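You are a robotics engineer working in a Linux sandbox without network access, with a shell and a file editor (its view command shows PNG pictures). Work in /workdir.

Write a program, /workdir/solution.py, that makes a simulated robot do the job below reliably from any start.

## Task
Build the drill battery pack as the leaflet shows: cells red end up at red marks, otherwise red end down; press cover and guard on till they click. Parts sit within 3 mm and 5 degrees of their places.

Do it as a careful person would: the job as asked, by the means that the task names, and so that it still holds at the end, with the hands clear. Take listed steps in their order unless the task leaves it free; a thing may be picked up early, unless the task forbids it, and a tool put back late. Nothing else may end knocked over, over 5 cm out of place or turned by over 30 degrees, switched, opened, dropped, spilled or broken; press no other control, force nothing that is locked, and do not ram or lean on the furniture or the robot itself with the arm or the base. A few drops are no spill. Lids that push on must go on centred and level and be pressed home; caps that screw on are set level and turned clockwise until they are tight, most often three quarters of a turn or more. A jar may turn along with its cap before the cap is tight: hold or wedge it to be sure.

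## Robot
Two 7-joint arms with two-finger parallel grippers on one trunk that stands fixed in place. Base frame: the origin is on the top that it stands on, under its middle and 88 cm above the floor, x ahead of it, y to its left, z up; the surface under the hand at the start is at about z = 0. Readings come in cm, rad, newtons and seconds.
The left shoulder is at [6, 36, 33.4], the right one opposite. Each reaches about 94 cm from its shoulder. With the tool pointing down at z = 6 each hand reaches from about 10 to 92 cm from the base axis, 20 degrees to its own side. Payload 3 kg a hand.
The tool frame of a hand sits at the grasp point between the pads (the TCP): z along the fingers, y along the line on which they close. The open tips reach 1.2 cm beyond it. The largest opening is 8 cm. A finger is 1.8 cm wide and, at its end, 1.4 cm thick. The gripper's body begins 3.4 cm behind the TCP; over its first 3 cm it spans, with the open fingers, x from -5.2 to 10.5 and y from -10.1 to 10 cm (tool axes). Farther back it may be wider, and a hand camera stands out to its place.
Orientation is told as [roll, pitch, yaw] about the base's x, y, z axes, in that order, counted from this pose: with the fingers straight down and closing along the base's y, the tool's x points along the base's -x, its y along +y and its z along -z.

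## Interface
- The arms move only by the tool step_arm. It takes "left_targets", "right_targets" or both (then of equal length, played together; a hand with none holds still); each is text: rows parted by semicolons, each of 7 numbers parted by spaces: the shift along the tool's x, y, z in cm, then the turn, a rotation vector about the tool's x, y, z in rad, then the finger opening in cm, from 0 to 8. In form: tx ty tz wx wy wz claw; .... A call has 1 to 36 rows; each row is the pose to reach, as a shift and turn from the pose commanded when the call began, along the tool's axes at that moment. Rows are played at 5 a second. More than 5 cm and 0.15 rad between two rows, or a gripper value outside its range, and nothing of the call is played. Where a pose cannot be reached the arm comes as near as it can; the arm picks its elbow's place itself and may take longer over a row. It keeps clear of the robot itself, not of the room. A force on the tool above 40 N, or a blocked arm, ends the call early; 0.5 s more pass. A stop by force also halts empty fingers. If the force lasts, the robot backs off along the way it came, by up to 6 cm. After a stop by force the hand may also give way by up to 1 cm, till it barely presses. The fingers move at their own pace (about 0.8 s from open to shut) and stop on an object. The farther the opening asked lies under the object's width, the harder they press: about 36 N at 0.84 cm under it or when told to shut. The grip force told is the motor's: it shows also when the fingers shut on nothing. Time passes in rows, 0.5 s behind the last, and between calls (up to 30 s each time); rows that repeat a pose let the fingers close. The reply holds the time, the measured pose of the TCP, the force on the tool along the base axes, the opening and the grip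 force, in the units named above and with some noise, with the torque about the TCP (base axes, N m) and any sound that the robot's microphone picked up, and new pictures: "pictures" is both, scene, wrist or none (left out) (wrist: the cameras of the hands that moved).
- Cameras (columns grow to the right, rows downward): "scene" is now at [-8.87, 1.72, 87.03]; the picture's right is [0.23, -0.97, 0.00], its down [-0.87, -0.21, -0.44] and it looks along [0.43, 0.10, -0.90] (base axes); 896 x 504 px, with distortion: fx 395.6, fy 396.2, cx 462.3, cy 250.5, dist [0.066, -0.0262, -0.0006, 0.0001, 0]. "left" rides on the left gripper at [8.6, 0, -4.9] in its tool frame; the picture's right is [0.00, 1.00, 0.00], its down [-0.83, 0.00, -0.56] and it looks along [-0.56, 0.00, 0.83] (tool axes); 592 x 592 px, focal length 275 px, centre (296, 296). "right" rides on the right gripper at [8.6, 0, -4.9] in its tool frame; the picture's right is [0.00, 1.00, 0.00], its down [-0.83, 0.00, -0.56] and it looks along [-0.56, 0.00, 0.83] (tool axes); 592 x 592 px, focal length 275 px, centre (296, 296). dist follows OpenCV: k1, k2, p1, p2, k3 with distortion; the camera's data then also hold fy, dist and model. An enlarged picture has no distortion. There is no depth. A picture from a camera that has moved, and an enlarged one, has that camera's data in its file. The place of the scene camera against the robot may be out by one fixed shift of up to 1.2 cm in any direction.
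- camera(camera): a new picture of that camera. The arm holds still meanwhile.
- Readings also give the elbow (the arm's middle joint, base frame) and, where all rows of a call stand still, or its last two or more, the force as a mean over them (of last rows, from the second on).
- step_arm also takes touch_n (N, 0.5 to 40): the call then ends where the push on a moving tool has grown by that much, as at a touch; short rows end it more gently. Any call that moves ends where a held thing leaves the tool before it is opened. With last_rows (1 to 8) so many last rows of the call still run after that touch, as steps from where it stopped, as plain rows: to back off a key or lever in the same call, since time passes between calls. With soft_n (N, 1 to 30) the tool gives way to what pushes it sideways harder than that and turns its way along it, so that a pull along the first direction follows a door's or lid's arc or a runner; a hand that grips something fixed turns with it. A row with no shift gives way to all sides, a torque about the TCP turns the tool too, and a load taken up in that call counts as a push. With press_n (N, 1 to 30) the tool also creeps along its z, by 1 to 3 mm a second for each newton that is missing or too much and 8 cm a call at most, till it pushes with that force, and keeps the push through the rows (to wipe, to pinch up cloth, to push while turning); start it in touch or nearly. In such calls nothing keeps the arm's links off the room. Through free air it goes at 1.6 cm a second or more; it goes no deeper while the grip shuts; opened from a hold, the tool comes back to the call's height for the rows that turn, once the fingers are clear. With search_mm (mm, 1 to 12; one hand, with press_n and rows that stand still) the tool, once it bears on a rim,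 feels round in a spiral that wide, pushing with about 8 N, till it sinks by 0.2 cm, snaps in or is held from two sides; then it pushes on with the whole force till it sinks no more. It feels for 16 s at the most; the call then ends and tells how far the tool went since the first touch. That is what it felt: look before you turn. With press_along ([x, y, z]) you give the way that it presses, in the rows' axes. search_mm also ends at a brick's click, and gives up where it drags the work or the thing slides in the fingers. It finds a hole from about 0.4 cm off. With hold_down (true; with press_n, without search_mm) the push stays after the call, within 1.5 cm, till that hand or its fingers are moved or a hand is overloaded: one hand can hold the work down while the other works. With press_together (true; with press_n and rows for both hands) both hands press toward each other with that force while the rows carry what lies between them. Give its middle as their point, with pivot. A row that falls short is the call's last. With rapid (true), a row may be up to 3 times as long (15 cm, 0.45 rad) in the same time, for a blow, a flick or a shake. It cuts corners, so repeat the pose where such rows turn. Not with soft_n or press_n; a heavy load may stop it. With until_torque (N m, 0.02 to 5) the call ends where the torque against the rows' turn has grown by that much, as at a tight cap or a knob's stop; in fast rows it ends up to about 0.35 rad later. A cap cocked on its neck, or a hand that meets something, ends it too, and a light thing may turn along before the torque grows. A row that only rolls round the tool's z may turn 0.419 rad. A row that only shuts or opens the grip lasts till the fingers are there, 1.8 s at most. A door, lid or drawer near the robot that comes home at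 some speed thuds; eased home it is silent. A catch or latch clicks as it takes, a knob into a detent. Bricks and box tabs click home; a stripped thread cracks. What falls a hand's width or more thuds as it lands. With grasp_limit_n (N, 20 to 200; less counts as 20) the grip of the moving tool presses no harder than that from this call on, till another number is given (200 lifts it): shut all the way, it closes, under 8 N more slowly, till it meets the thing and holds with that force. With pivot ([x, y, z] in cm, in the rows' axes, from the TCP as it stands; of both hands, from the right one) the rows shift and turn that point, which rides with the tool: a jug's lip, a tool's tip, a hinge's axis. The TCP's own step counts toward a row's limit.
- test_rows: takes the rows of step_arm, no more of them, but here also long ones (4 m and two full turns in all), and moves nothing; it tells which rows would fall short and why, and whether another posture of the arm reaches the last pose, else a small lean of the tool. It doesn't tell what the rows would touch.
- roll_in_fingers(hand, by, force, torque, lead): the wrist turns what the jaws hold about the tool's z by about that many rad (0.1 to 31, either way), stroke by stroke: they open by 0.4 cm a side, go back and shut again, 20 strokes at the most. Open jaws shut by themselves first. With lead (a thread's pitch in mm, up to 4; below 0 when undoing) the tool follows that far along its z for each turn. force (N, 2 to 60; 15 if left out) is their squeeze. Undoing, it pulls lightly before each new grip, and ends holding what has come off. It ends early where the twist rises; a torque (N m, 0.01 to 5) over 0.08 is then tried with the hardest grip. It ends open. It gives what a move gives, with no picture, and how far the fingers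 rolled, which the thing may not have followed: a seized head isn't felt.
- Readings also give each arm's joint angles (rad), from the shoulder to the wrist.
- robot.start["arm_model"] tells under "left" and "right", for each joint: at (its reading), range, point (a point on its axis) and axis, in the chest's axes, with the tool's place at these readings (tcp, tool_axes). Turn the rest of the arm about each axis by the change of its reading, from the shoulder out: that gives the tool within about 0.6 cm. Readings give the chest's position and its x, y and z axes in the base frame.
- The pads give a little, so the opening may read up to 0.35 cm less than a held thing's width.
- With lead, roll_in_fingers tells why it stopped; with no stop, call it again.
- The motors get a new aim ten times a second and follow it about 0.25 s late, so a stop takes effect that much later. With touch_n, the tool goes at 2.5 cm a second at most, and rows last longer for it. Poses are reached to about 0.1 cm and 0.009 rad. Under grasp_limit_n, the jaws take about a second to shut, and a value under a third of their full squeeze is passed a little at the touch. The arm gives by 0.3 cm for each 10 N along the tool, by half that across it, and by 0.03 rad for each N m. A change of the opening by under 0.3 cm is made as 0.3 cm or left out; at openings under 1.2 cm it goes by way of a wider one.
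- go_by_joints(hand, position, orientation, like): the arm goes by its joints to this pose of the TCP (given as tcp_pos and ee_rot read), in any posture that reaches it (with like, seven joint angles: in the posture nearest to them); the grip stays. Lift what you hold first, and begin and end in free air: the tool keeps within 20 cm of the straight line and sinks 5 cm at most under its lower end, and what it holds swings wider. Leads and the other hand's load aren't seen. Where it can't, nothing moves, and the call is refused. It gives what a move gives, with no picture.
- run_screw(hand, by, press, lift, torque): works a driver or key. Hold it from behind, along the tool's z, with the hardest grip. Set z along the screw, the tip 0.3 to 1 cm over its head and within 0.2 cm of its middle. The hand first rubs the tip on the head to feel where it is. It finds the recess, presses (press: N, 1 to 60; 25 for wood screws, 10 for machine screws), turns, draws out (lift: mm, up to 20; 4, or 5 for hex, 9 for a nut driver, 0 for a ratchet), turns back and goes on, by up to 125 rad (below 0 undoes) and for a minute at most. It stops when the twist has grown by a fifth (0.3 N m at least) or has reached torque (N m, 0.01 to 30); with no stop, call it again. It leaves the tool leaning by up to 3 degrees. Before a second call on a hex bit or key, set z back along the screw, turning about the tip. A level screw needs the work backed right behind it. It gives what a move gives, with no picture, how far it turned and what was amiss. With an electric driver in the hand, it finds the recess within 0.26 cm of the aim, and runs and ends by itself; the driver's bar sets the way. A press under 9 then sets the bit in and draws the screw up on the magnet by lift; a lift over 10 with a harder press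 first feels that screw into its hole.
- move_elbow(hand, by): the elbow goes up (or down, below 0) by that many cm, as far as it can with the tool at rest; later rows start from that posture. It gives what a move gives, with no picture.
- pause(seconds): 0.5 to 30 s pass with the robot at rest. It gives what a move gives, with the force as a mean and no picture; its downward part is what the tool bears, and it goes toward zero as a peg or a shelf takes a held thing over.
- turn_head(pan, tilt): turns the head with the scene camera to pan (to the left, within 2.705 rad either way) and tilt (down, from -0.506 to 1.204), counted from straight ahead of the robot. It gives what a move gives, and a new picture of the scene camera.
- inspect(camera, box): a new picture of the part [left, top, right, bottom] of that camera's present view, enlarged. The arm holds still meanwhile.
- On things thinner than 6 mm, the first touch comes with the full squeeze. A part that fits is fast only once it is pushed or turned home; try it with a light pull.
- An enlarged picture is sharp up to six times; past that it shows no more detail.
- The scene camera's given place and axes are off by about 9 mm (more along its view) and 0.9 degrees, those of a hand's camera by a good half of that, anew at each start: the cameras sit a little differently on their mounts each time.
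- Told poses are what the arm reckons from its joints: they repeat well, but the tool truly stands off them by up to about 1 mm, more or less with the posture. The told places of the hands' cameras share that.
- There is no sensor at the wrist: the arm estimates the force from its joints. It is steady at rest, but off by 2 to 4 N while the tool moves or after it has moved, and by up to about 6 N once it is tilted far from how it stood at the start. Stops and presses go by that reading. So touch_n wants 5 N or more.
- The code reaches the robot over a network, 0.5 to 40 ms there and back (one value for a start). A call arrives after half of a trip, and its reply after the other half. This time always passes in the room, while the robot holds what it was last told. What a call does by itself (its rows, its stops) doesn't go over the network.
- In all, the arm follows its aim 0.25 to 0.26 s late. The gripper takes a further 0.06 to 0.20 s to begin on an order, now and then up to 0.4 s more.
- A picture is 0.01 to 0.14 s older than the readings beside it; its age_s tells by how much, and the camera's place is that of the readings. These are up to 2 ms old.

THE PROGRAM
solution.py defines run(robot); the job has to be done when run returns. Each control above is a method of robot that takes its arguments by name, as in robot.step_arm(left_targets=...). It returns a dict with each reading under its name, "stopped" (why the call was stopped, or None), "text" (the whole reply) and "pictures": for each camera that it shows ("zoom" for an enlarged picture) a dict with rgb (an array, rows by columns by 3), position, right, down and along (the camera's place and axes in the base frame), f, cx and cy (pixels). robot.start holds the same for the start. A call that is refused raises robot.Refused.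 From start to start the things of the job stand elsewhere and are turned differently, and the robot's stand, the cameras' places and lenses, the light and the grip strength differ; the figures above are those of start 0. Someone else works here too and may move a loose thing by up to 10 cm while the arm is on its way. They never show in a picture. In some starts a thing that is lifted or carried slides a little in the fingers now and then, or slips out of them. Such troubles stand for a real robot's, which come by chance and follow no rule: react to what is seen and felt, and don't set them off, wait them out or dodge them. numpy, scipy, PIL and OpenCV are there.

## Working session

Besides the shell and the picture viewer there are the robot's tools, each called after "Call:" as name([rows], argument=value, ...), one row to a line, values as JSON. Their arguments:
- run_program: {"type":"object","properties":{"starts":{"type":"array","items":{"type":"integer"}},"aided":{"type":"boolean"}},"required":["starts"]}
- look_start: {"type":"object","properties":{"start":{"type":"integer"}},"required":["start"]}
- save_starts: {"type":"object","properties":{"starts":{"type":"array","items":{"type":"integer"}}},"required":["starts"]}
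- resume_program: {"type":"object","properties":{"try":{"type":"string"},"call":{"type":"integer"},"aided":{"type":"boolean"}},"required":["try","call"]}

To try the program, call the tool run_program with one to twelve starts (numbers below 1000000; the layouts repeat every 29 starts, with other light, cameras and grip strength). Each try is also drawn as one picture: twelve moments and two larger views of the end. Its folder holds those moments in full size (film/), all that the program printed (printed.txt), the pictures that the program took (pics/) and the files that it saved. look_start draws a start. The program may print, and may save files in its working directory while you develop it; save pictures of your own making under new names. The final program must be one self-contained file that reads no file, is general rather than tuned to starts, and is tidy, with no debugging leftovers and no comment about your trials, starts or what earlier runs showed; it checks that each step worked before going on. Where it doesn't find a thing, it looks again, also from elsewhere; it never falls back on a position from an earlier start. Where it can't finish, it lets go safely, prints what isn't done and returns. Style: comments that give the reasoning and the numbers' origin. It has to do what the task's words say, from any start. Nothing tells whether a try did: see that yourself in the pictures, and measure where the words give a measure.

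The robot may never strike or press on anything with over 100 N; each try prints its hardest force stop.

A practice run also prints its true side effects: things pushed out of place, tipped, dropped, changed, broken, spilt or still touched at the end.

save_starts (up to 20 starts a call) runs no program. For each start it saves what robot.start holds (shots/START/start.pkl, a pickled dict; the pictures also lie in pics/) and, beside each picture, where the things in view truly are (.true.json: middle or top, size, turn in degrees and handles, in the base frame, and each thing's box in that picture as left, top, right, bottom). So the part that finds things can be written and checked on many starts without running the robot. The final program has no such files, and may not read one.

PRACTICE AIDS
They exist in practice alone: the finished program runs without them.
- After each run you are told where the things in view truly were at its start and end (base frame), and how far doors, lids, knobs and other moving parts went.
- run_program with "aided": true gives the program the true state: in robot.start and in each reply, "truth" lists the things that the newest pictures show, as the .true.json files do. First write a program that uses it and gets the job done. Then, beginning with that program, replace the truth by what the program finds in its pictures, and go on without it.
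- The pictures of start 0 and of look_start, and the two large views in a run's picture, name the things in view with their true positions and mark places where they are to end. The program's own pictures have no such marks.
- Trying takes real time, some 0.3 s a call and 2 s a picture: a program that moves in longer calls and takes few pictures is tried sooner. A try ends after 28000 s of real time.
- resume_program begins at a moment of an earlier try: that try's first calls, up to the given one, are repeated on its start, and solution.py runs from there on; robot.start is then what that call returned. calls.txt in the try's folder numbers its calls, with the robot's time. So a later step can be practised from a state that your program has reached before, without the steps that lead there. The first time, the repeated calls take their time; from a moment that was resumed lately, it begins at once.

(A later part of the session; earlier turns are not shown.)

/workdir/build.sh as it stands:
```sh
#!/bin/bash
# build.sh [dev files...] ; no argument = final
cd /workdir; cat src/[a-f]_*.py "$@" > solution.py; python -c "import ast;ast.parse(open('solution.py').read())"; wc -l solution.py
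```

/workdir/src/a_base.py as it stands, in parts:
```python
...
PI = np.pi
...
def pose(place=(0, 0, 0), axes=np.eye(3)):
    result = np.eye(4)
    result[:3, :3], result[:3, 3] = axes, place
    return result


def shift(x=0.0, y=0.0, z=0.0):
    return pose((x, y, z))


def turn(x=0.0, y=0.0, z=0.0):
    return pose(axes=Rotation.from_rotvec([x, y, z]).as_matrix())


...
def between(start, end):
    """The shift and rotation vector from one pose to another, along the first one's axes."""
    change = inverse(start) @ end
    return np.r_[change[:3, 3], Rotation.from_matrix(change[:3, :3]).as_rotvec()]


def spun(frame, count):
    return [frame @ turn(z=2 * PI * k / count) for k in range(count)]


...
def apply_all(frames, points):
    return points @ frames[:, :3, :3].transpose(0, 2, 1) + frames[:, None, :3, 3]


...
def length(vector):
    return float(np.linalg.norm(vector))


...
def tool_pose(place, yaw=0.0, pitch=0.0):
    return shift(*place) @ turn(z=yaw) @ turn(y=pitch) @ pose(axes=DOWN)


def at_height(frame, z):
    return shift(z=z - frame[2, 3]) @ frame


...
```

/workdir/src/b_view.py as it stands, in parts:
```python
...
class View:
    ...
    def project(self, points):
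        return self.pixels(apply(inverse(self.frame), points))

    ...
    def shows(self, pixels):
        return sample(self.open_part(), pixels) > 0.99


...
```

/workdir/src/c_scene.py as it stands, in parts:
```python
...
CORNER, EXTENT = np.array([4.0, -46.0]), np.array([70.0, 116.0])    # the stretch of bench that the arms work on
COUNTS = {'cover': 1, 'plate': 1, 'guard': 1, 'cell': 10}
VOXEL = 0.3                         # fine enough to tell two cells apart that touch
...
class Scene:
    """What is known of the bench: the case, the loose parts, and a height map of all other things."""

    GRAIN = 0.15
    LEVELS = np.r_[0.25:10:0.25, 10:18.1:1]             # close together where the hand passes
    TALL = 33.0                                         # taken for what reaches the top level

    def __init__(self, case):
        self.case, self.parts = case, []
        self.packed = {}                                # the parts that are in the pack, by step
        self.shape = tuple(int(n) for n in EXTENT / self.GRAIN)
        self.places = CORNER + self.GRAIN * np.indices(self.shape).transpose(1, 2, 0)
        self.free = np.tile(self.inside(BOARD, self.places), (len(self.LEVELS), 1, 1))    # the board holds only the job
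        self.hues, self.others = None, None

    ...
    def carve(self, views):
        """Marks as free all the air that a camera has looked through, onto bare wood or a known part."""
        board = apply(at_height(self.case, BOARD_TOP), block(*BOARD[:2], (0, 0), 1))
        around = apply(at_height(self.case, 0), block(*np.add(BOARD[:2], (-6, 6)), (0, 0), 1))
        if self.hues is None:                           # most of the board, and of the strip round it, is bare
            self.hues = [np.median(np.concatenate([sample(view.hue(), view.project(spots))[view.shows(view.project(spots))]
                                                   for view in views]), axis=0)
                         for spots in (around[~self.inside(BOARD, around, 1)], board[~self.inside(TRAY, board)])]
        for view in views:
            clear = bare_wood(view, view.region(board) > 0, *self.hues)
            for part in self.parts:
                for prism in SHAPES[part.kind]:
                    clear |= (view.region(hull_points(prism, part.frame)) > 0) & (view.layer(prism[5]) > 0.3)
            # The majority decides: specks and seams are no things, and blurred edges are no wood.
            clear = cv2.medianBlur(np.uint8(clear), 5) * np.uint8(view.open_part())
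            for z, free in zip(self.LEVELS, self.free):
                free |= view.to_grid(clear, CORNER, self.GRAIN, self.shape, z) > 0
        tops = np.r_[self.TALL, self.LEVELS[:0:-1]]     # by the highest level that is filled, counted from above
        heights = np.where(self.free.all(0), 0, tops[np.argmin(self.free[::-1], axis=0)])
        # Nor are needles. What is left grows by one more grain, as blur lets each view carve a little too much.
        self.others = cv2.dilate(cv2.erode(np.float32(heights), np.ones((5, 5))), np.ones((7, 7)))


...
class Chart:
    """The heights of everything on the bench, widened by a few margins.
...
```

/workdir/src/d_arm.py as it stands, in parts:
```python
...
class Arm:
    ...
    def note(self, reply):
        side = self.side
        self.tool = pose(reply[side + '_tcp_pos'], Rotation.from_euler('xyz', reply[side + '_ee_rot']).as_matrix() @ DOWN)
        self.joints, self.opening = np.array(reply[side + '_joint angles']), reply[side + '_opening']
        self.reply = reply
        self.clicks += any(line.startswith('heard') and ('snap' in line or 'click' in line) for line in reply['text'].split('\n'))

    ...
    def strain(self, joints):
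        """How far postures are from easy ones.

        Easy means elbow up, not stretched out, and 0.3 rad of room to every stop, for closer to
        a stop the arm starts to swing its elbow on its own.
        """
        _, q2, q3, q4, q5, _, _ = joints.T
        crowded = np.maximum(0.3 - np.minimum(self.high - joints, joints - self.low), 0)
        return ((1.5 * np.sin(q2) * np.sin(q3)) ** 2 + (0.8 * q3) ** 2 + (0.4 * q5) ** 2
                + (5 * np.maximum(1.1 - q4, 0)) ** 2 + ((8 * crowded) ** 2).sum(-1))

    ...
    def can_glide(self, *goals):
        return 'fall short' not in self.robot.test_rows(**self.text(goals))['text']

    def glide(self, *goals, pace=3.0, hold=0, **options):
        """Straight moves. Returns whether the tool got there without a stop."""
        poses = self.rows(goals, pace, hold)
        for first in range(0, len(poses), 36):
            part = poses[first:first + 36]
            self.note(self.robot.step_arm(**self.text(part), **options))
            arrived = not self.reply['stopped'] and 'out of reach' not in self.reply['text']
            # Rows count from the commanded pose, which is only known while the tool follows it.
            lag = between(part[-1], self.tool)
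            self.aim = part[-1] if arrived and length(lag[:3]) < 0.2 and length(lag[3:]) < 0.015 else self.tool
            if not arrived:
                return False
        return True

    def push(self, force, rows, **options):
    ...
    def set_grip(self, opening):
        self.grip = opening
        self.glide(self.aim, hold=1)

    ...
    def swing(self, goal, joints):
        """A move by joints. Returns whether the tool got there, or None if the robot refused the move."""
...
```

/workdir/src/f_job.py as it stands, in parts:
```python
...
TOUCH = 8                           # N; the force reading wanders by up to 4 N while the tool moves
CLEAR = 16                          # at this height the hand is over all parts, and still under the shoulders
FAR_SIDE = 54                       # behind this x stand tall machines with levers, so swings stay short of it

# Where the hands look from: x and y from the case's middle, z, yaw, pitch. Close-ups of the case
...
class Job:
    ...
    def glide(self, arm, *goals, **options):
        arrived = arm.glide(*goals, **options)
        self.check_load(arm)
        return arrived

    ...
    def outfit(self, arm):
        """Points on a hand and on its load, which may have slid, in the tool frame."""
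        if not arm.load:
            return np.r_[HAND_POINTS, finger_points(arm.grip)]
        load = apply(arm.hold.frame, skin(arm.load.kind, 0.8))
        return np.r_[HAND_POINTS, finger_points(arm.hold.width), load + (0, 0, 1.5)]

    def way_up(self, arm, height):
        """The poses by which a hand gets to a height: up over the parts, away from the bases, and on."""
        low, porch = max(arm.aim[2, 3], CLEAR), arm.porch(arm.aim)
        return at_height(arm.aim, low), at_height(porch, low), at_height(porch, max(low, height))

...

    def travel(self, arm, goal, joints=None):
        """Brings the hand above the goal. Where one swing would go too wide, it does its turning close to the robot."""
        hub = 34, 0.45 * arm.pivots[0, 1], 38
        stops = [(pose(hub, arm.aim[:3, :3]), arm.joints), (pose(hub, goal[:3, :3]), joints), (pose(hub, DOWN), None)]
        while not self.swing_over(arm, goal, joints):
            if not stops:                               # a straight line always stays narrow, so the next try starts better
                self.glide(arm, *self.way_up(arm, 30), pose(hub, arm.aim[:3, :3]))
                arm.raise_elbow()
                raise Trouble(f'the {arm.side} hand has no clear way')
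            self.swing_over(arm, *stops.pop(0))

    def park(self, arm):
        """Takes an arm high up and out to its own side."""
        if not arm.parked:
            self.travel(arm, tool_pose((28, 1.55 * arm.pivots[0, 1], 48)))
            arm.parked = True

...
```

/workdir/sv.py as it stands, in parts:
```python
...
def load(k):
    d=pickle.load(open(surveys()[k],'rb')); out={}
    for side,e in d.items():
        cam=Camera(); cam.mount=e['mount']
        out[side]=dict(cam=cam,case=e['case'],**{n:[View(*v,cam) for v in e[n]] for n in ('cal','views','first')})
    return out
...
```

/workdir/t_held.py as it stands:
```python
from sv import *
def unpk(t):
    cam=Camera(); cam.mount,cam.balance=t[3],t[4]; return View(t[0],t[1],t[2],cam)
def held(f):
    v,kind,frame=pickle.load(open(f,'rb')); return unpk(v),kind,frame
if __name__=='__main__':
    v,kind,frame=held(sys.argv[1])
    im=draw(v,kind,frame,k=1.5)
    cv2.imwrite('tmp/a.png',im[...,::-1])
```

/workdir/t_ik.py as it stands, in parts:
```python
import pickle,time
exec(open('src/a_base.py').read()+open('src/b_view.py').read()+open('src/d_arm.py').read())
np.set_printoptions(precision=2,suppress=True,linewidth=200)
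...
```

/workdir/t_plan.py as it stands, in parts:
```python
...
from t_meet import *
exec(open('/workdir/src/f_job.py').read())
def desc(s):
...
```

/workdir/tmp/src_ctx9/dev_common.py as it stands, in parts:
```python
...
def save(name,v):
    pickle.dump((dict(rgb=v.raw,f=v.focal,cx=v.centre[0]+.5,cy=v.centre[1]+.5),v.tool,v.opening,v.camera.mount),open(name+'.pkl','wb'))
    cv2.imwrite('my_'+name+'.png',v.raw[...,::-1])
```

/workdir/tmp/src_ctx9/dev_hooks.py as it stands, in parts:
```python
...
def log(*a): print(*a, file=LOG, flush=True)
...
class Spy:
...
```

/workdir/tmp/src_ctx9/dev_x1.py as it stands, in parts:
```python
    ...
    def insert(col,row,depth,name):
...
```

```bash
cd /workdir && python - <<'E'
def sub(f,a,b):
    s=open(f).read(); assert s.count(a)==1,(f,a,s.count(a)); open(f,'w').write(s.replace(a,b))
d='src/d_arm.py'; c='src/c_scene.py'; j='src/f_job.py'
sub(d,"""            arrived = not self.reply['stopped'] and 'out of reach' not in self.reply['text']
            # Rows count from the commanded pose, which is only known while the tool follows it.
            lag = between(part[-1], self.tool)
            self.aim = part[-1] if arrived and length(lag[:3]) < 0.2 and length(lag[3:]) < 0.015 else self.tool
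""","""            lag = between(part[-1], self.tool)
            there, short = length(lag[:3]) < 0.2 and length(lag[3:]) < 0.015, 'out of reach' in self.reply['text']
            arrived = not self.reply['stopped'] and (there or not short)    # a last row that fell short may catch up
            # Rows count from the commanded pose, which is only known while the tool follows it.
            self.aim = part[-1] if arrived and there and not short else self.tool
""")
sub(c,"""    TALL = 33.0                                         # taken for what reaches the top level
""","")
sub(c,"""        tops = np.r_[self.TALL, self.LEVELS[:0:-1]]     # by the highest level that is filled, counted from above
        heights = np.where(self.free.all(0), 0, tops[np.argmin(self.free[::-1], axis=0)])
""","""        tops = np.r_[0, self.LEVELS[:0:-1]]             # by the highest level that is filled, counted from above
        heights = np.where(self.free.all(0), 0, tops[np.argmin(self.free[::-1], axis=0)])
        # What fills the top level counts as high as the shoulders, and among the machines as too high to pass over.
        heights = np.where(self.free[-1], heights, np.where(self.places[..., 0] < FAR_SIDE - 3, 33, 99))
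""")
sub(j,"""FAR_SIDE = 54                       # behind this x stand tall machines with levers, so swings stay short of it
""","")
sub(c,"""COUNTS = {""","""FAR_SIDE = 54                       # behind this x stand tall machines with levers, so swings stay short of it
COUNTS = {""")
E
cat > src/dev_x11.py <<'E'


def run(robot):
    job = Job(Spy(robot)); arm = job.left
    for a in job.arms: a.glide(shift(x=38 - a.aim[0, 3]) @ a.aim, pace=4)
    job.park(job.right)
    for y, z in ((10.4, 5.45), (10.3, 5.6), (10.5, 5.3), (10.6, 5.8), (11, 5.5)):
        arm.grip = 2.86
        arm.swing(tool_pose((25.71, y, 30), -PI / 2), np.array([1.4, -0.8, -0.4, 2.8, -0.3, 1.1, -3.5]))
        arm.glide(at_height(arm.aim, 11.23))
        arm.glide(at_height(arm.aim, z), pace=.45, touch_n=8)
        arm.set_grip(2.5)
        if not arm.glide(at_height(arm.aim, 16), pace=2) : break
    log('state', arm.joints, arm.can_glide(at_height(arm.aim, 30)))
    for yaw in (0, .5, -.5):
        for up in (0, 3, 8):
            out = []
            for way in spun(np.eye(4), 8):
                first = pose(arm.aim[:3, 3] + 6 * way[:3, 0] + (0, 0, up), turn(z=yaw)[:3, :3] @ arm.aim[:3, :3])
                out.append(int(arm.can_glide(first)) + int(arm.can_glide(first, at_height(first, 30))))
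            log('yaw', yaw, 'up', up, out)
        first = arm.aim @ turn(z=-yaw); log(' in place', arm.can_glide(first), arm.can_glide(first, at_height(first, 30)), arm.can_glide(at_height(first, 16)))
    for by in (30, -5, -10):
        r = robot.move_elbow(hand='left', by=by); arm.note(r); arm.aim = arm.tool
        log('elbow', by, arm.joints, r['left_elbow'], r['text'][:200].replace('\n', '|'), arm.can_glide(at_height(arm.aim, 30)))
E
./build.sh src/dev_hooks.py src/dev_x11.py
```

```text
2047 solution.py
```

Call:
run_program(starts=[4])

```text
start 4: the program ran to its end; ended at 62 s after 189 calls; force stops 0; side effects: none; picture: runs/036_start4/film.png
truly, at the start (base frame, cm): pack cell middle [32.3, 44.8, 3.1], turned -90.0 degrees; pack cell middle [32.3, 39.6, 3.1], turned 90.0 degrees; pack cell middle [28.8, 34.6, 3.1], turned -135.0 degrees; pack cell middle [29.0, 28.0, 3.1], turned 154.0 degrees; pack cell middle [32.3, 24.0, 3.1], turned 90.0 degrees; pack cell middle [44.3, 37.3, 2.2], turned 171.0 degrees; pack cell middle [38.5, 39.6, 3.1], turned -90.0 degrees; pack cell middle [38.5, 34.4, 3.1], turned 90.0 degrees; pack cell middle [38.5, 29.2, 3.1], turned 90.0 degrees; pack cell middle [37.0, 12.9, 3.1], turned -93.0 degrees; link plate middle [22.1, -10.9, 3.2], turned 17.0 degrees; pack cover middle [37.4, -9.2, 4.5], turned -90.0 degrees; contact guard middle [35.4, 18.3, 1.7], turned 53.0 degrees; tire inflator air chuck middle [54.0, 2.0, 14.3], turned -90.0 degrees; tire inflator plug middle [69.7, 15.0, 20.0], turned -90.0 degrees; hydraulic press ram middle [57.0, 72.0, 26.8], slid to 0.0 (shut 0.0, open 7.0)
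truly, at the end (base frame, cm): pack cell middle [32.3, 44.8, 3.1], turned -90.0 degrees; pack cell middle [32.3, 39.6, 3.1], turned 90.0 degrees; pack cell middle [28.8, 34.6, 3.1], turned -135.0 degrees; pack cell middle [29.0, 28.0, 3.1], turned 154.0 degrees; pack cell middle [32.3, 24.0, 3.1], turned 90.0 degrees; pack cell middle [44.3, 37.3, 2.2], turned 171.0 degrees; pack cell middle [38.5, 39.6, 3.1], turned -90.0 degrees; pack cell middle [38.5, 34.4, 3.1], turned 90.0 degrees; pack cell middle [38.5, 29.2, 3.1], turned 90.0 degrees; link plate middle [22.1, -10.9, 3.2], turned 17.0 degrees; pack cover middle [37.4, -9.2, 4.5], turned -90.0 degrees; contact guard middle [35.4, 18.3, 1.7], turned 53.0 degrees; battery case middle [27.8, 13.0, 3.8], turned -90.0 degrees; battery job board middle [31.8, 13.0, 0.8], turned -90.0 degrees; tire inflator pressure dial middle [47.2, 15.5, 6.0], turned to 0.0 degrees (shut 0.0, open 120.0); tire inflator start button middle [47.9, 10.0, 4.8], slid to -0.0 (shut 0.0, open 0.4)
truly, parts that move: hydraulic press ram slides from 0 (shut) to 70 (open) mm: 0 at the start, 0 to 0 on the way, 0 at the end; tire inflator pressure dial turns from 0 (shut) to 120 (open) degrees: 0 at the start, 0 to 0 on the way, 0 at the end; tire inflator start button slides from 0 (shut) to 4 (open) mm: -0 at the start, -0 to -0 on the way, -0 at the end
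```

```bash
cd /workdir && grep -v test_rows runs/036_start4/log.txt | cut -c1-280
```

```text
  #1 1.5 step r [37.96  2.72 35.98] o7.99 F [0.9, 0.5, -0.5] q [ 0.7 -0.2  0.2  2.2  0.   1.1  0.9]  
  #2 2.2 step l [38.   50.58 32.26] o7.99 F [-0.7, 1.1, -0.2] q [-0.5 -0.6  0.   2.7  0.   1.1 -0.4]  
  #3 3.9 go_b r [ 33.99 -16.28  37.92] o7.99 F [0.0, 1.2, -0.9] q [ 0.6 -0.7 -0.   2.6 -0.   1.2  0.6]  
  #4 6.9 go_b r [ 27.94 -55.78  48.01] o7.99 F [1.2, 0.4, -0.2] q [-0.7 -0.8  0.   2.4  0.   1.6 -0.7]  
  #5 9.2 go_b l [25.7  10.48 29.97] o7.99 F [2.1, 3.8, 0.4] q [-0.3 -1.4  1.   2.7  1.   1.7 -1.5]  
  #6 11.1 step l [25.72 10.45 11.24] o2.86 F [0.6, 1.9, 1.0] q [-0.3 -1.4  1.6  2.8  1.6  1.4 -1.6]  
  #7 14.2 step l [25.72 10.38  5.46] o2.86 F [0.8, 3.5, 2.0] q [-0.4 -1.4  1.8  2.8  1.7  1.3 -1.6] {'touch_n': 8} 
  #8 15.1 step l [25.73 10.39  5.47] o2.55 F [0.9, 3.5, 2.0] q [-0.4 -1.4  1.8  2.8  1.7  1.3 -1.6]  
  #9 16.9 step l [25.68 10.44 15.98] o2.55 F [1.0, 1.7, -3.5] q [-0.3 -1.4  1.4  2.8  1.4  1.4 -1.6]  
  #10 18.3 go_b l [25.67 10.25 29.97] o2.55 F [0.1, 2.9, -1.0] q [-0.3 -1.4  1.   2.7  1.   1.7 -1.5]  
  #11 20.2 step l [25.68 10.3  11.24] o2.86 F [0.7, 3.2, 0.0] q [-0.3 -1.4  1.6  2.8  1.6  1.4 -1.6]  
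  #12 23.3 step l [25.72 10.24  5.58] o2.86 F [0.4, 1.8, 1.1] q [-0.4 -1.3  1.8  2.8  1.7  1.3 -1.6] {'touch_n': 8} 
  #13 24.3 step l [25.72 10.24  5.58] o2.55 F [0.3, 1.9, 1.2] q [-0.4 -1.3  1.8  2.8  1.7  1.3 -1.6]  
  #14 26.0 step l [25.68 10.32 15.98] o2.55 F [-0.5, 4.0, -1.7] q [-0.3 -1.3  1.4  2.8  1.4  1.4 -1.5]  
  #15 27.4 go_b l [25.71 10.48 30.01] o2.55 F [0.0, 2.5, -3.1] q [-0.3 -1.4  1.   2.7  1.   1.7 -1.5]  
  #16 29.3 step l [25.68 10.47 11.19] o2.86 F [2.6, 3.2, -1.2] q [-0.3 -1.4  1.6  2.8  1.6  1.4 -1.6]  
  #17 32.6 step l [25.66 10.54  5.24] o2.86 F [1.3, 2.1, 1.6] q [-0.4 -1.4  1.8  2.8  1.7  1.3 -1.6] {'touch_n': 8} 
  #18 33.6 step l [25.67 10.54  5.24] o2.55 F [1.2, 2.0, 1.5] q [-0.4 -1.4  1.8  2.8  1.7  1.3 -1.6]  
  #19 35.3 step l [25.69 10.52 16.01] o2.55 F [1.2, 2.6, -2.3] q [-0.3 -1.4  1.4  2.8  1.4  1.4 -1.6]  
  #20 36.7 go_b l [25.71 10.61 29.97] o2.55 F [0.8, 1.1, -3.3] q [-0.3 -1.4  1.   2.7  1.   1.7 -1.5]  
  #21 38.6 step l [25.74 10.6  11.25] o2.86 F [1.9, 0.8, 0.0] q [-0.3 -1.4  1.6  2.8  1.5  1.4 -1.6]  
  #22 41.8 step l [25.69 10.59  5.78] o2.86 F [2.7, 1.8, 1.6] q [-0.4 -1.4  1.8  2.8  1.7  1.3 -1.6] {'touch_n': 8} 
  #23 42.7 step l [25.69 10.59  5.78] o2.55 F [2.7, 1.9, 1.8] q [-0.4 -1.4  1.8  2.8  1.7  1.3 -1.6]  
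  #24 44.4 step l [25.7  10.58 16.  ] o2.55 F [1.8, 4.5, -2.7] q [-0.3 -1.4  1.4  2.8  1.4  1.5 -1.6]  
  #25 45.9 go_b l [25.69 10.99 30.01] o2.55 F [0.6, 2.8, -1.9] q [-0.3 -1.4  1.   2.7  1.   1.7 -1.5]  
  #26 47.8 step l [25.7  11.   11.24] o2.86 F [1.5, 1.0, 1.8] q [-0.3 -1.4  1.6  2.8  1.5  1.4 -1.6]  
  #27 50.9 step l [25.74 10.97  5.46] o2.86 F [1.4, 1.9, -0.4] q [-0.4 -1.4  1.8  2.8  1.7  1.3 -1.6] {'touch_n': 8} 
  #28 52.3 step l [25.73 10.97  5.47] o2.55 F [1.5, 1.8, -0.5] q [-0.4 -1.4  1.8  2.8  1.7  1.3 -1.6]  
  #29 54.0 step l [25.69 10.98 16.06] o2.55 F [2.3, 3.3, -0.2] q [-0.3 -1.4  1.4  2.8  1.4  1.4 -1.6]  
state [-0.284 -1.393  1.428  2.848  1.382  1.44  -1.562] True
yaw 0 up 0 [2, 2, 2, 2, 2, 2, 2, 2]
yaw 0 up 3 [2, 2, 2, 2, 2, 2, 2, 2]
yaw 0 up 8 [2, 2, 2, 2, 2, 2, 2, 2]
 in place True True True
yaw 0.5 up 0 [2, 2, 2, 2, 2, 2, 2, 2]
yaw 0.5 up 3 [2, 2, 2, 2, 2, 2, 2, 2]
yaw 0.5 up 8 [2, 2, 2, 2, 2, 2, 2, 2]
 in place True True True
yaw -0.5 up 0 [2, 2, 2, 2, 2, 2, 2, 2]
yaw -0.5 up 3 [2, 2, 2, 2, 2, 2, 2, 2]
yaw -0.5 up 8 [2, 2, 2, 2, 2, 2, 2, 2]
 in place True True True
elbow 30 [ 0.62  -0.372  0.353  2.969  0.244  0.538 -0.831] [0.89, 36.19, 65.69] time: 58.8|left_tcp_pos: [25.7, 10.98, 16.03]|left_ee_rot: [0.0, 0.002, -1.569]|left_contact_force: [2.1, 2.4, 0.1]|left_torque: [-0.25, 0.06, 0.06]|left_opening: 2.55|left_grasp_force: 0.0|left_join
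elbow -5 [-0.012 -0.635  1.124  2.909  0.887  0.763 -1.276] [-9.79, 28.4, 61.01] time: 60.6|left_tcp_pos: [25.71, 10.96, 16.02]|left_ee_rot: [-0.001, 0.002, -1.569]|left_contact_force: [0.4, 2.3, 0.9]|left_torque: [-0.29, -0.06, 0.02]|left_opening: 2.55|left_grasp_force: 0.1|left
elbow -10 [-0.209 -1.03   1.353  2.866  1.206  1.108 -1.478] [-17.9, 22.71, 51.19] time: 61.9|left_tcp_pos: [25.7, 10.94, 16.03]|left_ee_rot: [0.0, 0.0, -1.569]|left_contact_force: [0.0, 1.6, 0.6]|left_torque: [-0.25, -0.1, -0.01]|left_opening: 2.55|left_grasp_force: 0.1|left_joi
```

```bash
cd /workdir && sed -i 's/30), -PI \/ 2)/30), PI \/ 2)/' src/dev_x11.py && ./build.sh src/dev_hooks.py src/dev_x11.py
```

```text
2047 solution.py
```

Call:
run_program(starts=[4])

```text
start 4: the program ran to its end; ended at 25 s after 169 calls; force stops 0; side effects: none; picture: runs/037_start4/film.png
truly, at the start (base frame, cm): pack cell middle [32.3, 44.8, 3.1], turned -90.0 degrees; pack cell middle [32.3, 39.6, 3.1], turned 90.0 degrees; pack cell middle [28.8, 34.6, 3.1], turned -135.0 degrees; pack cell middle [29.0, 28.0, 3.1], turned 154.0 degrees; pack cell middle [32.3, 24.0, 3.1], turned 90.0 degrees; pack cell middle [44.3, 37.3, 2.2], turned 171.0 degrees; pack cell middle [38.5, 39.6, 3.1], turned -90.0 degrees; pack cell middle [38.5, 34.4, 3.1], turned 90.0 degrees; pack cell middle [38.5, 29.2, 3.1], turned 90.0 degrees; pack cell middle [37.0, 12.9, 3.1], turned -93.0 degrees; link plate middle [22.1, -10.9, 3.2], turned 17.0 degrees; pack cover middle [37.4, -9.2, 4.5], turned -90.0 degrees; contact guard middle [35.4, 18.3, 1.7], turned 53.0 degrees; tire inflator air chuck middle [54.0, 2.0, 14.3], turned -90.0 degrees; tire inflator plug middle [69.7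, 15.0, 20.0], turned -90.0 degrees; hydraulic press ram middle [57.0, 72.0, 26.8], slid to 0.0 (shut 0.0, open 7.0)
truly, at the end (base frame, cm): pack cell middle [32.3, 44.8, 3.1], turned -90.0 degrees; pack cell middle [32.3, 39.6, 3.1], turned 90.0 degrees; pack cell middle [28.8, 34.6, 3.1], turned -135.0 degrees; pack cell middle [29.0, 28.0, 3.1], turned 154.0 degrees; pack cell middle [32.3, 24.0, 3.1], turned 90.0 degrees; pack cell middle [44.3, 37.3, 2.2], turned 171.0 degrees; pack cell middle [38.5, 39.6, 3.1], turned -90.0 degrees; pack cell middle [38.5, 34.4, 3.1], turned 90.0 degrees; pack cell middle [38.5, 29.2, 3.1], turned 90.0 degrees; link plate middle [22.1, -10.9, 3.2], turned 17.0 degrees; pack cover middle [37.4, -9.2, 4.5], turned -90.0 degrees; contact guard middle [35.4, 18.3, 1.7], turned 53.0 degrees; battery case middle [27.8, 13.0, 3.8], turned -90.0 degrees; battery job board middle [31.8, 13.0, 0.8], turned -90.0 degrees; tire inflator pressure dial middle [47.2, 15.5, 6.0], turned to 0.0 degrees (shut 0.0, open 120.0); tire inflator start button middle [47.9, 10.0, 4.8], slid to -0.0 (shut 0.0, open 0.4)
truly, parts that move: hydraulic press ram slides from 0 (shut) to 70 (open) mm: 0 at the start, 0 to 0 on the way, 0 at the end; tire inflator pressure dial turns from 0 (shut) to 120 (open) degrees: 0 at the start, 0 to 0 on the way, 0 at the end; tire inflator start button slides from 0 (shut) to 4 (open) mm: -0 at the start, -0 to -0 on the way, -0 at the end
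```

```bash
cd /workdir && grep -v test_rows runs/037_start4/log.txt | cut -c1-230
```

```text
  #1 1.4 step r [37.97  2.67 35.96] o7.99 F [0.8, 0.2, -0.6] q [ 0.7 -0.2  0.2  2.2  0.   1.1  0.9]  
  #2 2.1 step l [38.   50.6  32.27] o7.99 F [-1.0, 1.5, -0.3] q [-0.5 -0.6  0.   2.7  0.   1.1 -0.4]  
  #3 3.8 go_b r [ 33.97 -16.2   38.04] o7.99 F [0.2, 0.8, -0.5] q [ 0.6 -0.7 -0.   2.6 -0.   1.2  0.6]  
  #4 6.8 go_b r [ 27.98 -55.79  47.98] o7.99 F [0.1, 0.2, 0.0] q [-0.7 -0.8  0.   2.4  0.   1.6 -0.7]  
  #5 11.6 go_b l [25.69 10.4  29.95] o7.99 F [3.1, 4.4, 0.9] q [ 1.3 -0.8 -0.4  2.8 -0.3  1.1 -3.5]  
  #6 13.5 step l [25.74 10.42 11.22] o2.86 F [0.9, 2.0, 2.0] q [ 1.6 -0.2 -0.8  3.  -0.4  0.3 -3.5]  
  #7 16.7 step l [25.78 10.45  5.41] o2.86 F [0.6, 1.9, 0.0] q [ 2.9 -0.3 -2.2  2.8 -1.1  0.3 -3. ] {'touch_n': 8} 
  #8 17.6 step l [25.77 10.44  5.4 ] o2.55 F [0.8, 1.5, 0.0] q [ 2.9 -0.3 -2.2  2.8 -1.1  0.3 -3. ]  
  #9 19.6 step l [25.71 10.42  8.08] o2.55 F [2.7, 2.3, -3.4] q [ 2.3 -0.8 -1.7  2.8 -1.4  0.8 -2.9]  left hand out of reach, approached as far as the arm can: row 2 (row 2: the arm would meet the robot's body; short by 0.9 cm and
state [ 2.274 -0.826 -1.721  2.82  -1.421  0.826 -2.875] False
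yaw 0 up 0 [2, 0, 0, 0, 0, 2, 2, 2]
yaw 0 up 3 [2, 0, 0, 0, 0, 2, 2, 2]
yaw 0 up 8 [2, 0, 0, 0, 0, 0, 2, 2]
 in place True False False
yaw 0.5 up 0 [2, 0, 0, 0, 0, 2, 2, 2]
yaw 0.5 up 3 [2, 0, 0, 0, 0, 2, 2, 2]
yaw 0.5 up 8 [2, 0, 0, 0, 0, 0, 2, 2]
 in place True False False
yaw -0.5 up 0 [2, 0, 0, 0, 0, 2, 2, 2]
yaw -0.5 up 3 [2, 0, 0, 0, 0, 2, 2, 2]
yaw -0.5 up 8 [2, 0, 0, 0, 0, 0, 2, 2]
 in place True False False
elbow 30 [ 2.276 -0.824 -1.721  2.82  -1.421  0.826 -2.875] [27.78, 49.01, 54.0] time: 22.6|left_tcp_pos: [25.72, 10.41, 8.07]|left_ee_rot: [0.0, -0.002, 1.573]|left_contact_force: [2.8, 2.4, -3.4]|left_torque: [-0.28, 0.21, -0.03
elbow -5 [ 2.244 -1.004 -1.716  2.815 -1.504  0.991 -2.855] [29.38, 52.31, 49.42] time: 23.7|left_tcp_pos: [25.72, 10.41, 8.07]|left_ee_rot: [0.0, -0.002, 1.573]|left_contact_force: [1.7, 1.9, -2.9]|left_torque: [-0.28, 0.02, 0.04
elbow -10 [ 2.222 -1.134 -1.716  2.815 -1.559  1.114 -2.85 ] [30.18, 54.2, 45.71] time: 24.7|left_tcp_pos: [25.72, 10.42, 8.08]|left_ee_rot: [0.0, 0.0, 1.573]|left_contact_force: [1.8, 1.8, -2.8]|left_torque: [-0.28, 0.02, 0.05]|l
```

```bash
cd /workdir && python - <<'E'
def sub(f,a,b):
    s=open(f).read(); assert s.count(a)==1,(f,a,s.count(a)); open(f,'w').write(s.replace(a,b))
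d='src/d_arm.py'; c='src/c_scene.py'; j='src/f_job.py'
sub(d,"""        Easy means elbow up, not stretched out, and 0.3 rad of room to every stop, for closer to
        a stop the arm starts to swing its elbow on its own.
""","""        Easy means elbow up, not stretched out, and 0.3 rad of room to every stop, for closer to
        a stop the arm starts to swing its elbow on its own. The last joint needs more, as it has
        to make up for any such swing.
""")
sub(d,"np.maximum(0.3 - np.minimum(","np.maximum(np.r_[[0.3] * 6, 0.55] - np.minimum(")
sub(j,'''    def travel(self, arm, goal, joints=None):
''','''    def slant_up(self, arm):
        """Rises aslant, in the clearest direction, where the robot's own body bars the way straight up."""
        if not self.scene or arm.can_glide(*self.way_up(arm, 30)):
            return
        chart, points = Chart(self.scene, [arm.load]), self.outfit(arm)
        ends = [shift(*6 * way[:2, 0], rise) @ arm.aim for rise in (8, 3) for way in spun(np.eye(4), 8)]
        rooms = [chart.room(apply_all(np.linspace(arm.aim, end, 9)[1:], points), 0).min() for end in ends]
        for room, end in sorted(zip(rooms, ends), key=lambda pair: -pair[0]):
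            if room and arm.can_glide(end, at_height(end, max(30, end[2, 3]))):
                self.glide(arm, end, pace=1, touch_n=TOUCH)
                return

    def travel(self, arm, goal, joints=None):
''')
sub(j,"""                self.glide(arm, *self.way_up(arm, 30), pose(hub, arm.aim[:3, :3]))
""","""                self.slant_up(arm)
                self.glide(arm, *self.way_up(arm, 30), pose(hub, arm.aim[:3, :3]))
""")
E
grep -v '^  #' runs/035_start11/log.txt | grep -A4 'DROP' | tail -6 | cut -c1-300; grep -A30 'DROP' runs/035_start11/log.txt | tail -32 | grep 'inspect\|camera'
```

```text
--
 DROP cell [27.71  9.14 15.95]
 TROUBLE the cell slipped out of the left hand
  cells [0.0, 0.94, 0.89, 0.0, 0.95, 0.0, 0.89, 0.0, 0.87, 0.0, 0.89, 0.0, 0.0, 0.94, 0.89, 0.0, 0.0, 0.94, 0.89, 0.0, 0.95, 0.0, 0.89, 0.0, 0.0, 0.0, 0.0, 0.94, 0.89, 0.0, 0.0, 0.02, 0.85, 0.0, 0.89, 0.0] 0
 found False [('co', 37.4, -13.2, 1.0), ('pl', 23.9, -11.6, 1.0), ('gu', 35.9, 0.7, 1.0)]
 found False [('co', 37.4, -13.2, 1.0), ('pl', 23.9, -11.6, 1.0), ('gu', 35.8, 0.7, 1.0), ('ce', 34.5, 46.8, 0.0)]
  #235 inspect
  #239 camera
  #241 camera
  #243 camera
  #245 camera
  #247 camera
  #251 camera
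  #253 camera
  #255 camera
```

```bash
cd /workdir && grep -v '^  #' runs/035_start11/log.txt | tail -32 | cut -c1-200 | head -14; N=$(grep 'inspect' runs/035_start11/log.txt | tail -1 | sed 's/  #//; s/ .*//'); echo $N; python - <<'E'
import sys; sys.path.insert(0,'/workdir')
from t_held import *
fs=sorted(glob.glob('runs/035_start11/views*.pkl')); print(fs[-2:])
vs=[unpk(t) for t in pickle.load(open(fs[-1],'rb'))]; out=[]
for v in vs:
    u=v.project(np.array([27.7,9.3,5.5])).astype(int)
    if v.shows(u.astype(float)): 
        im=cv2.copyMakeBorder(v.raw,50,50,50,50,0)[u[1]:u[1]+100,u[0]:u[0]+100]; out.append(cv2.resize(im,(300,300),interpolation=cv2.INTER_CUBIC))
while len(out)%4: out.append(out[0]*0)
from PIL import Image
Image.fromarray(np.vstack([np.hstack(out[i:i+4]) for i in range(0,len(out),4)])).save('tmp/a.png')
E
```

```text
 TROUBLE there is no cell to be seen
  cells [0.0, 0.94, 0.89, 0.0, 0.95, 0.0, 0.89, 0.0, 0.91, 0.0, 0.89, 0.0, 0.0, 0.94, 0.89, 0.0, 0.0, 0.94, 0.89, 0.0, 0.95, 0.0, 0.89, 0.0, 0.95, 0.0, 0.89, 0.0, 0.0, 0.94, 0.89, 0.0, 0.0, 0.01, 0.88
 found True [('co', 37.4, -13.2, 1.0), ('pl', 23.9, -11.6, 1.0), ('gu', 35.8, 0.8, 1.0), ('ce', 62.8, 29.3, -0.85)]
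 found False [('co', 37.4, -13.2, 1.0), ('pl', 23.8, -11.6, 1.0), ('gu', 35.8, 0.7, 1.0)]
STEP (2, -1) after call 378 cpu 166
 TROUBLE there is no cell to be seen
  cells [0.0, 0.94, 0.89, 0.0, 0.95, 0.0, 0.89, 0.0, 0.94, 0.0, 0.89, 0.0, 0.0, 0.94, 0.89, 0.0, 0.0, 0.94, 0.89, 0.0, 0.95, 0.0, 0.89, 0.0, 0.95, 0.0, 0.89, 0.0, 0.0, 0.94, 0.89, 0.0, 0.0, 0.0, 0.94,
 found False [('co', 37.4, -13.2, 1.0), ('pl', 23.9, -11.6, 1.0), ('gu', 35.9, 0.8, 1.0)]
 found False [('co', 37.4, -13.2, 1.0), ('pl', 23.9, -11.6, 1.0), ('gu', 35.8, 0.8, 1.0)]
STEP (2, -1) after call 404 cpu 191
 TROUBLE there is no cell to be seen
  cells [0.0, 0.94, 0.89, 0.0, 0.95, 0.0, 0.89, 0.0, 0.87, 0.0, 0.89, 0.0, 0.0, 0.94, 0.89, 0.0, 0.0, 0.94, 0.89, 0.0, 0.95, 0.0, 0.89, 0.0, 0.95, 0.0, 0.89, 0.0, 0.0, 0.94, 0.89, 0.0, 0.0, 0.02, 0.92
 found False [('co', 37.4, -13.2, 1.0), ('pl', 23.9, -11.6, 1.0), ('gu', 35.9, 0.8, 1.0)]
 found False [('co', 37.4, -13.2, 1.0), ('pl', 23.9, -11.6, 1.0), ('gu', 35.8, 0.7, 1.0)]
486
['runs/035_start11/views496.pkl', 'runs/035_start11/views506.pkl']
```

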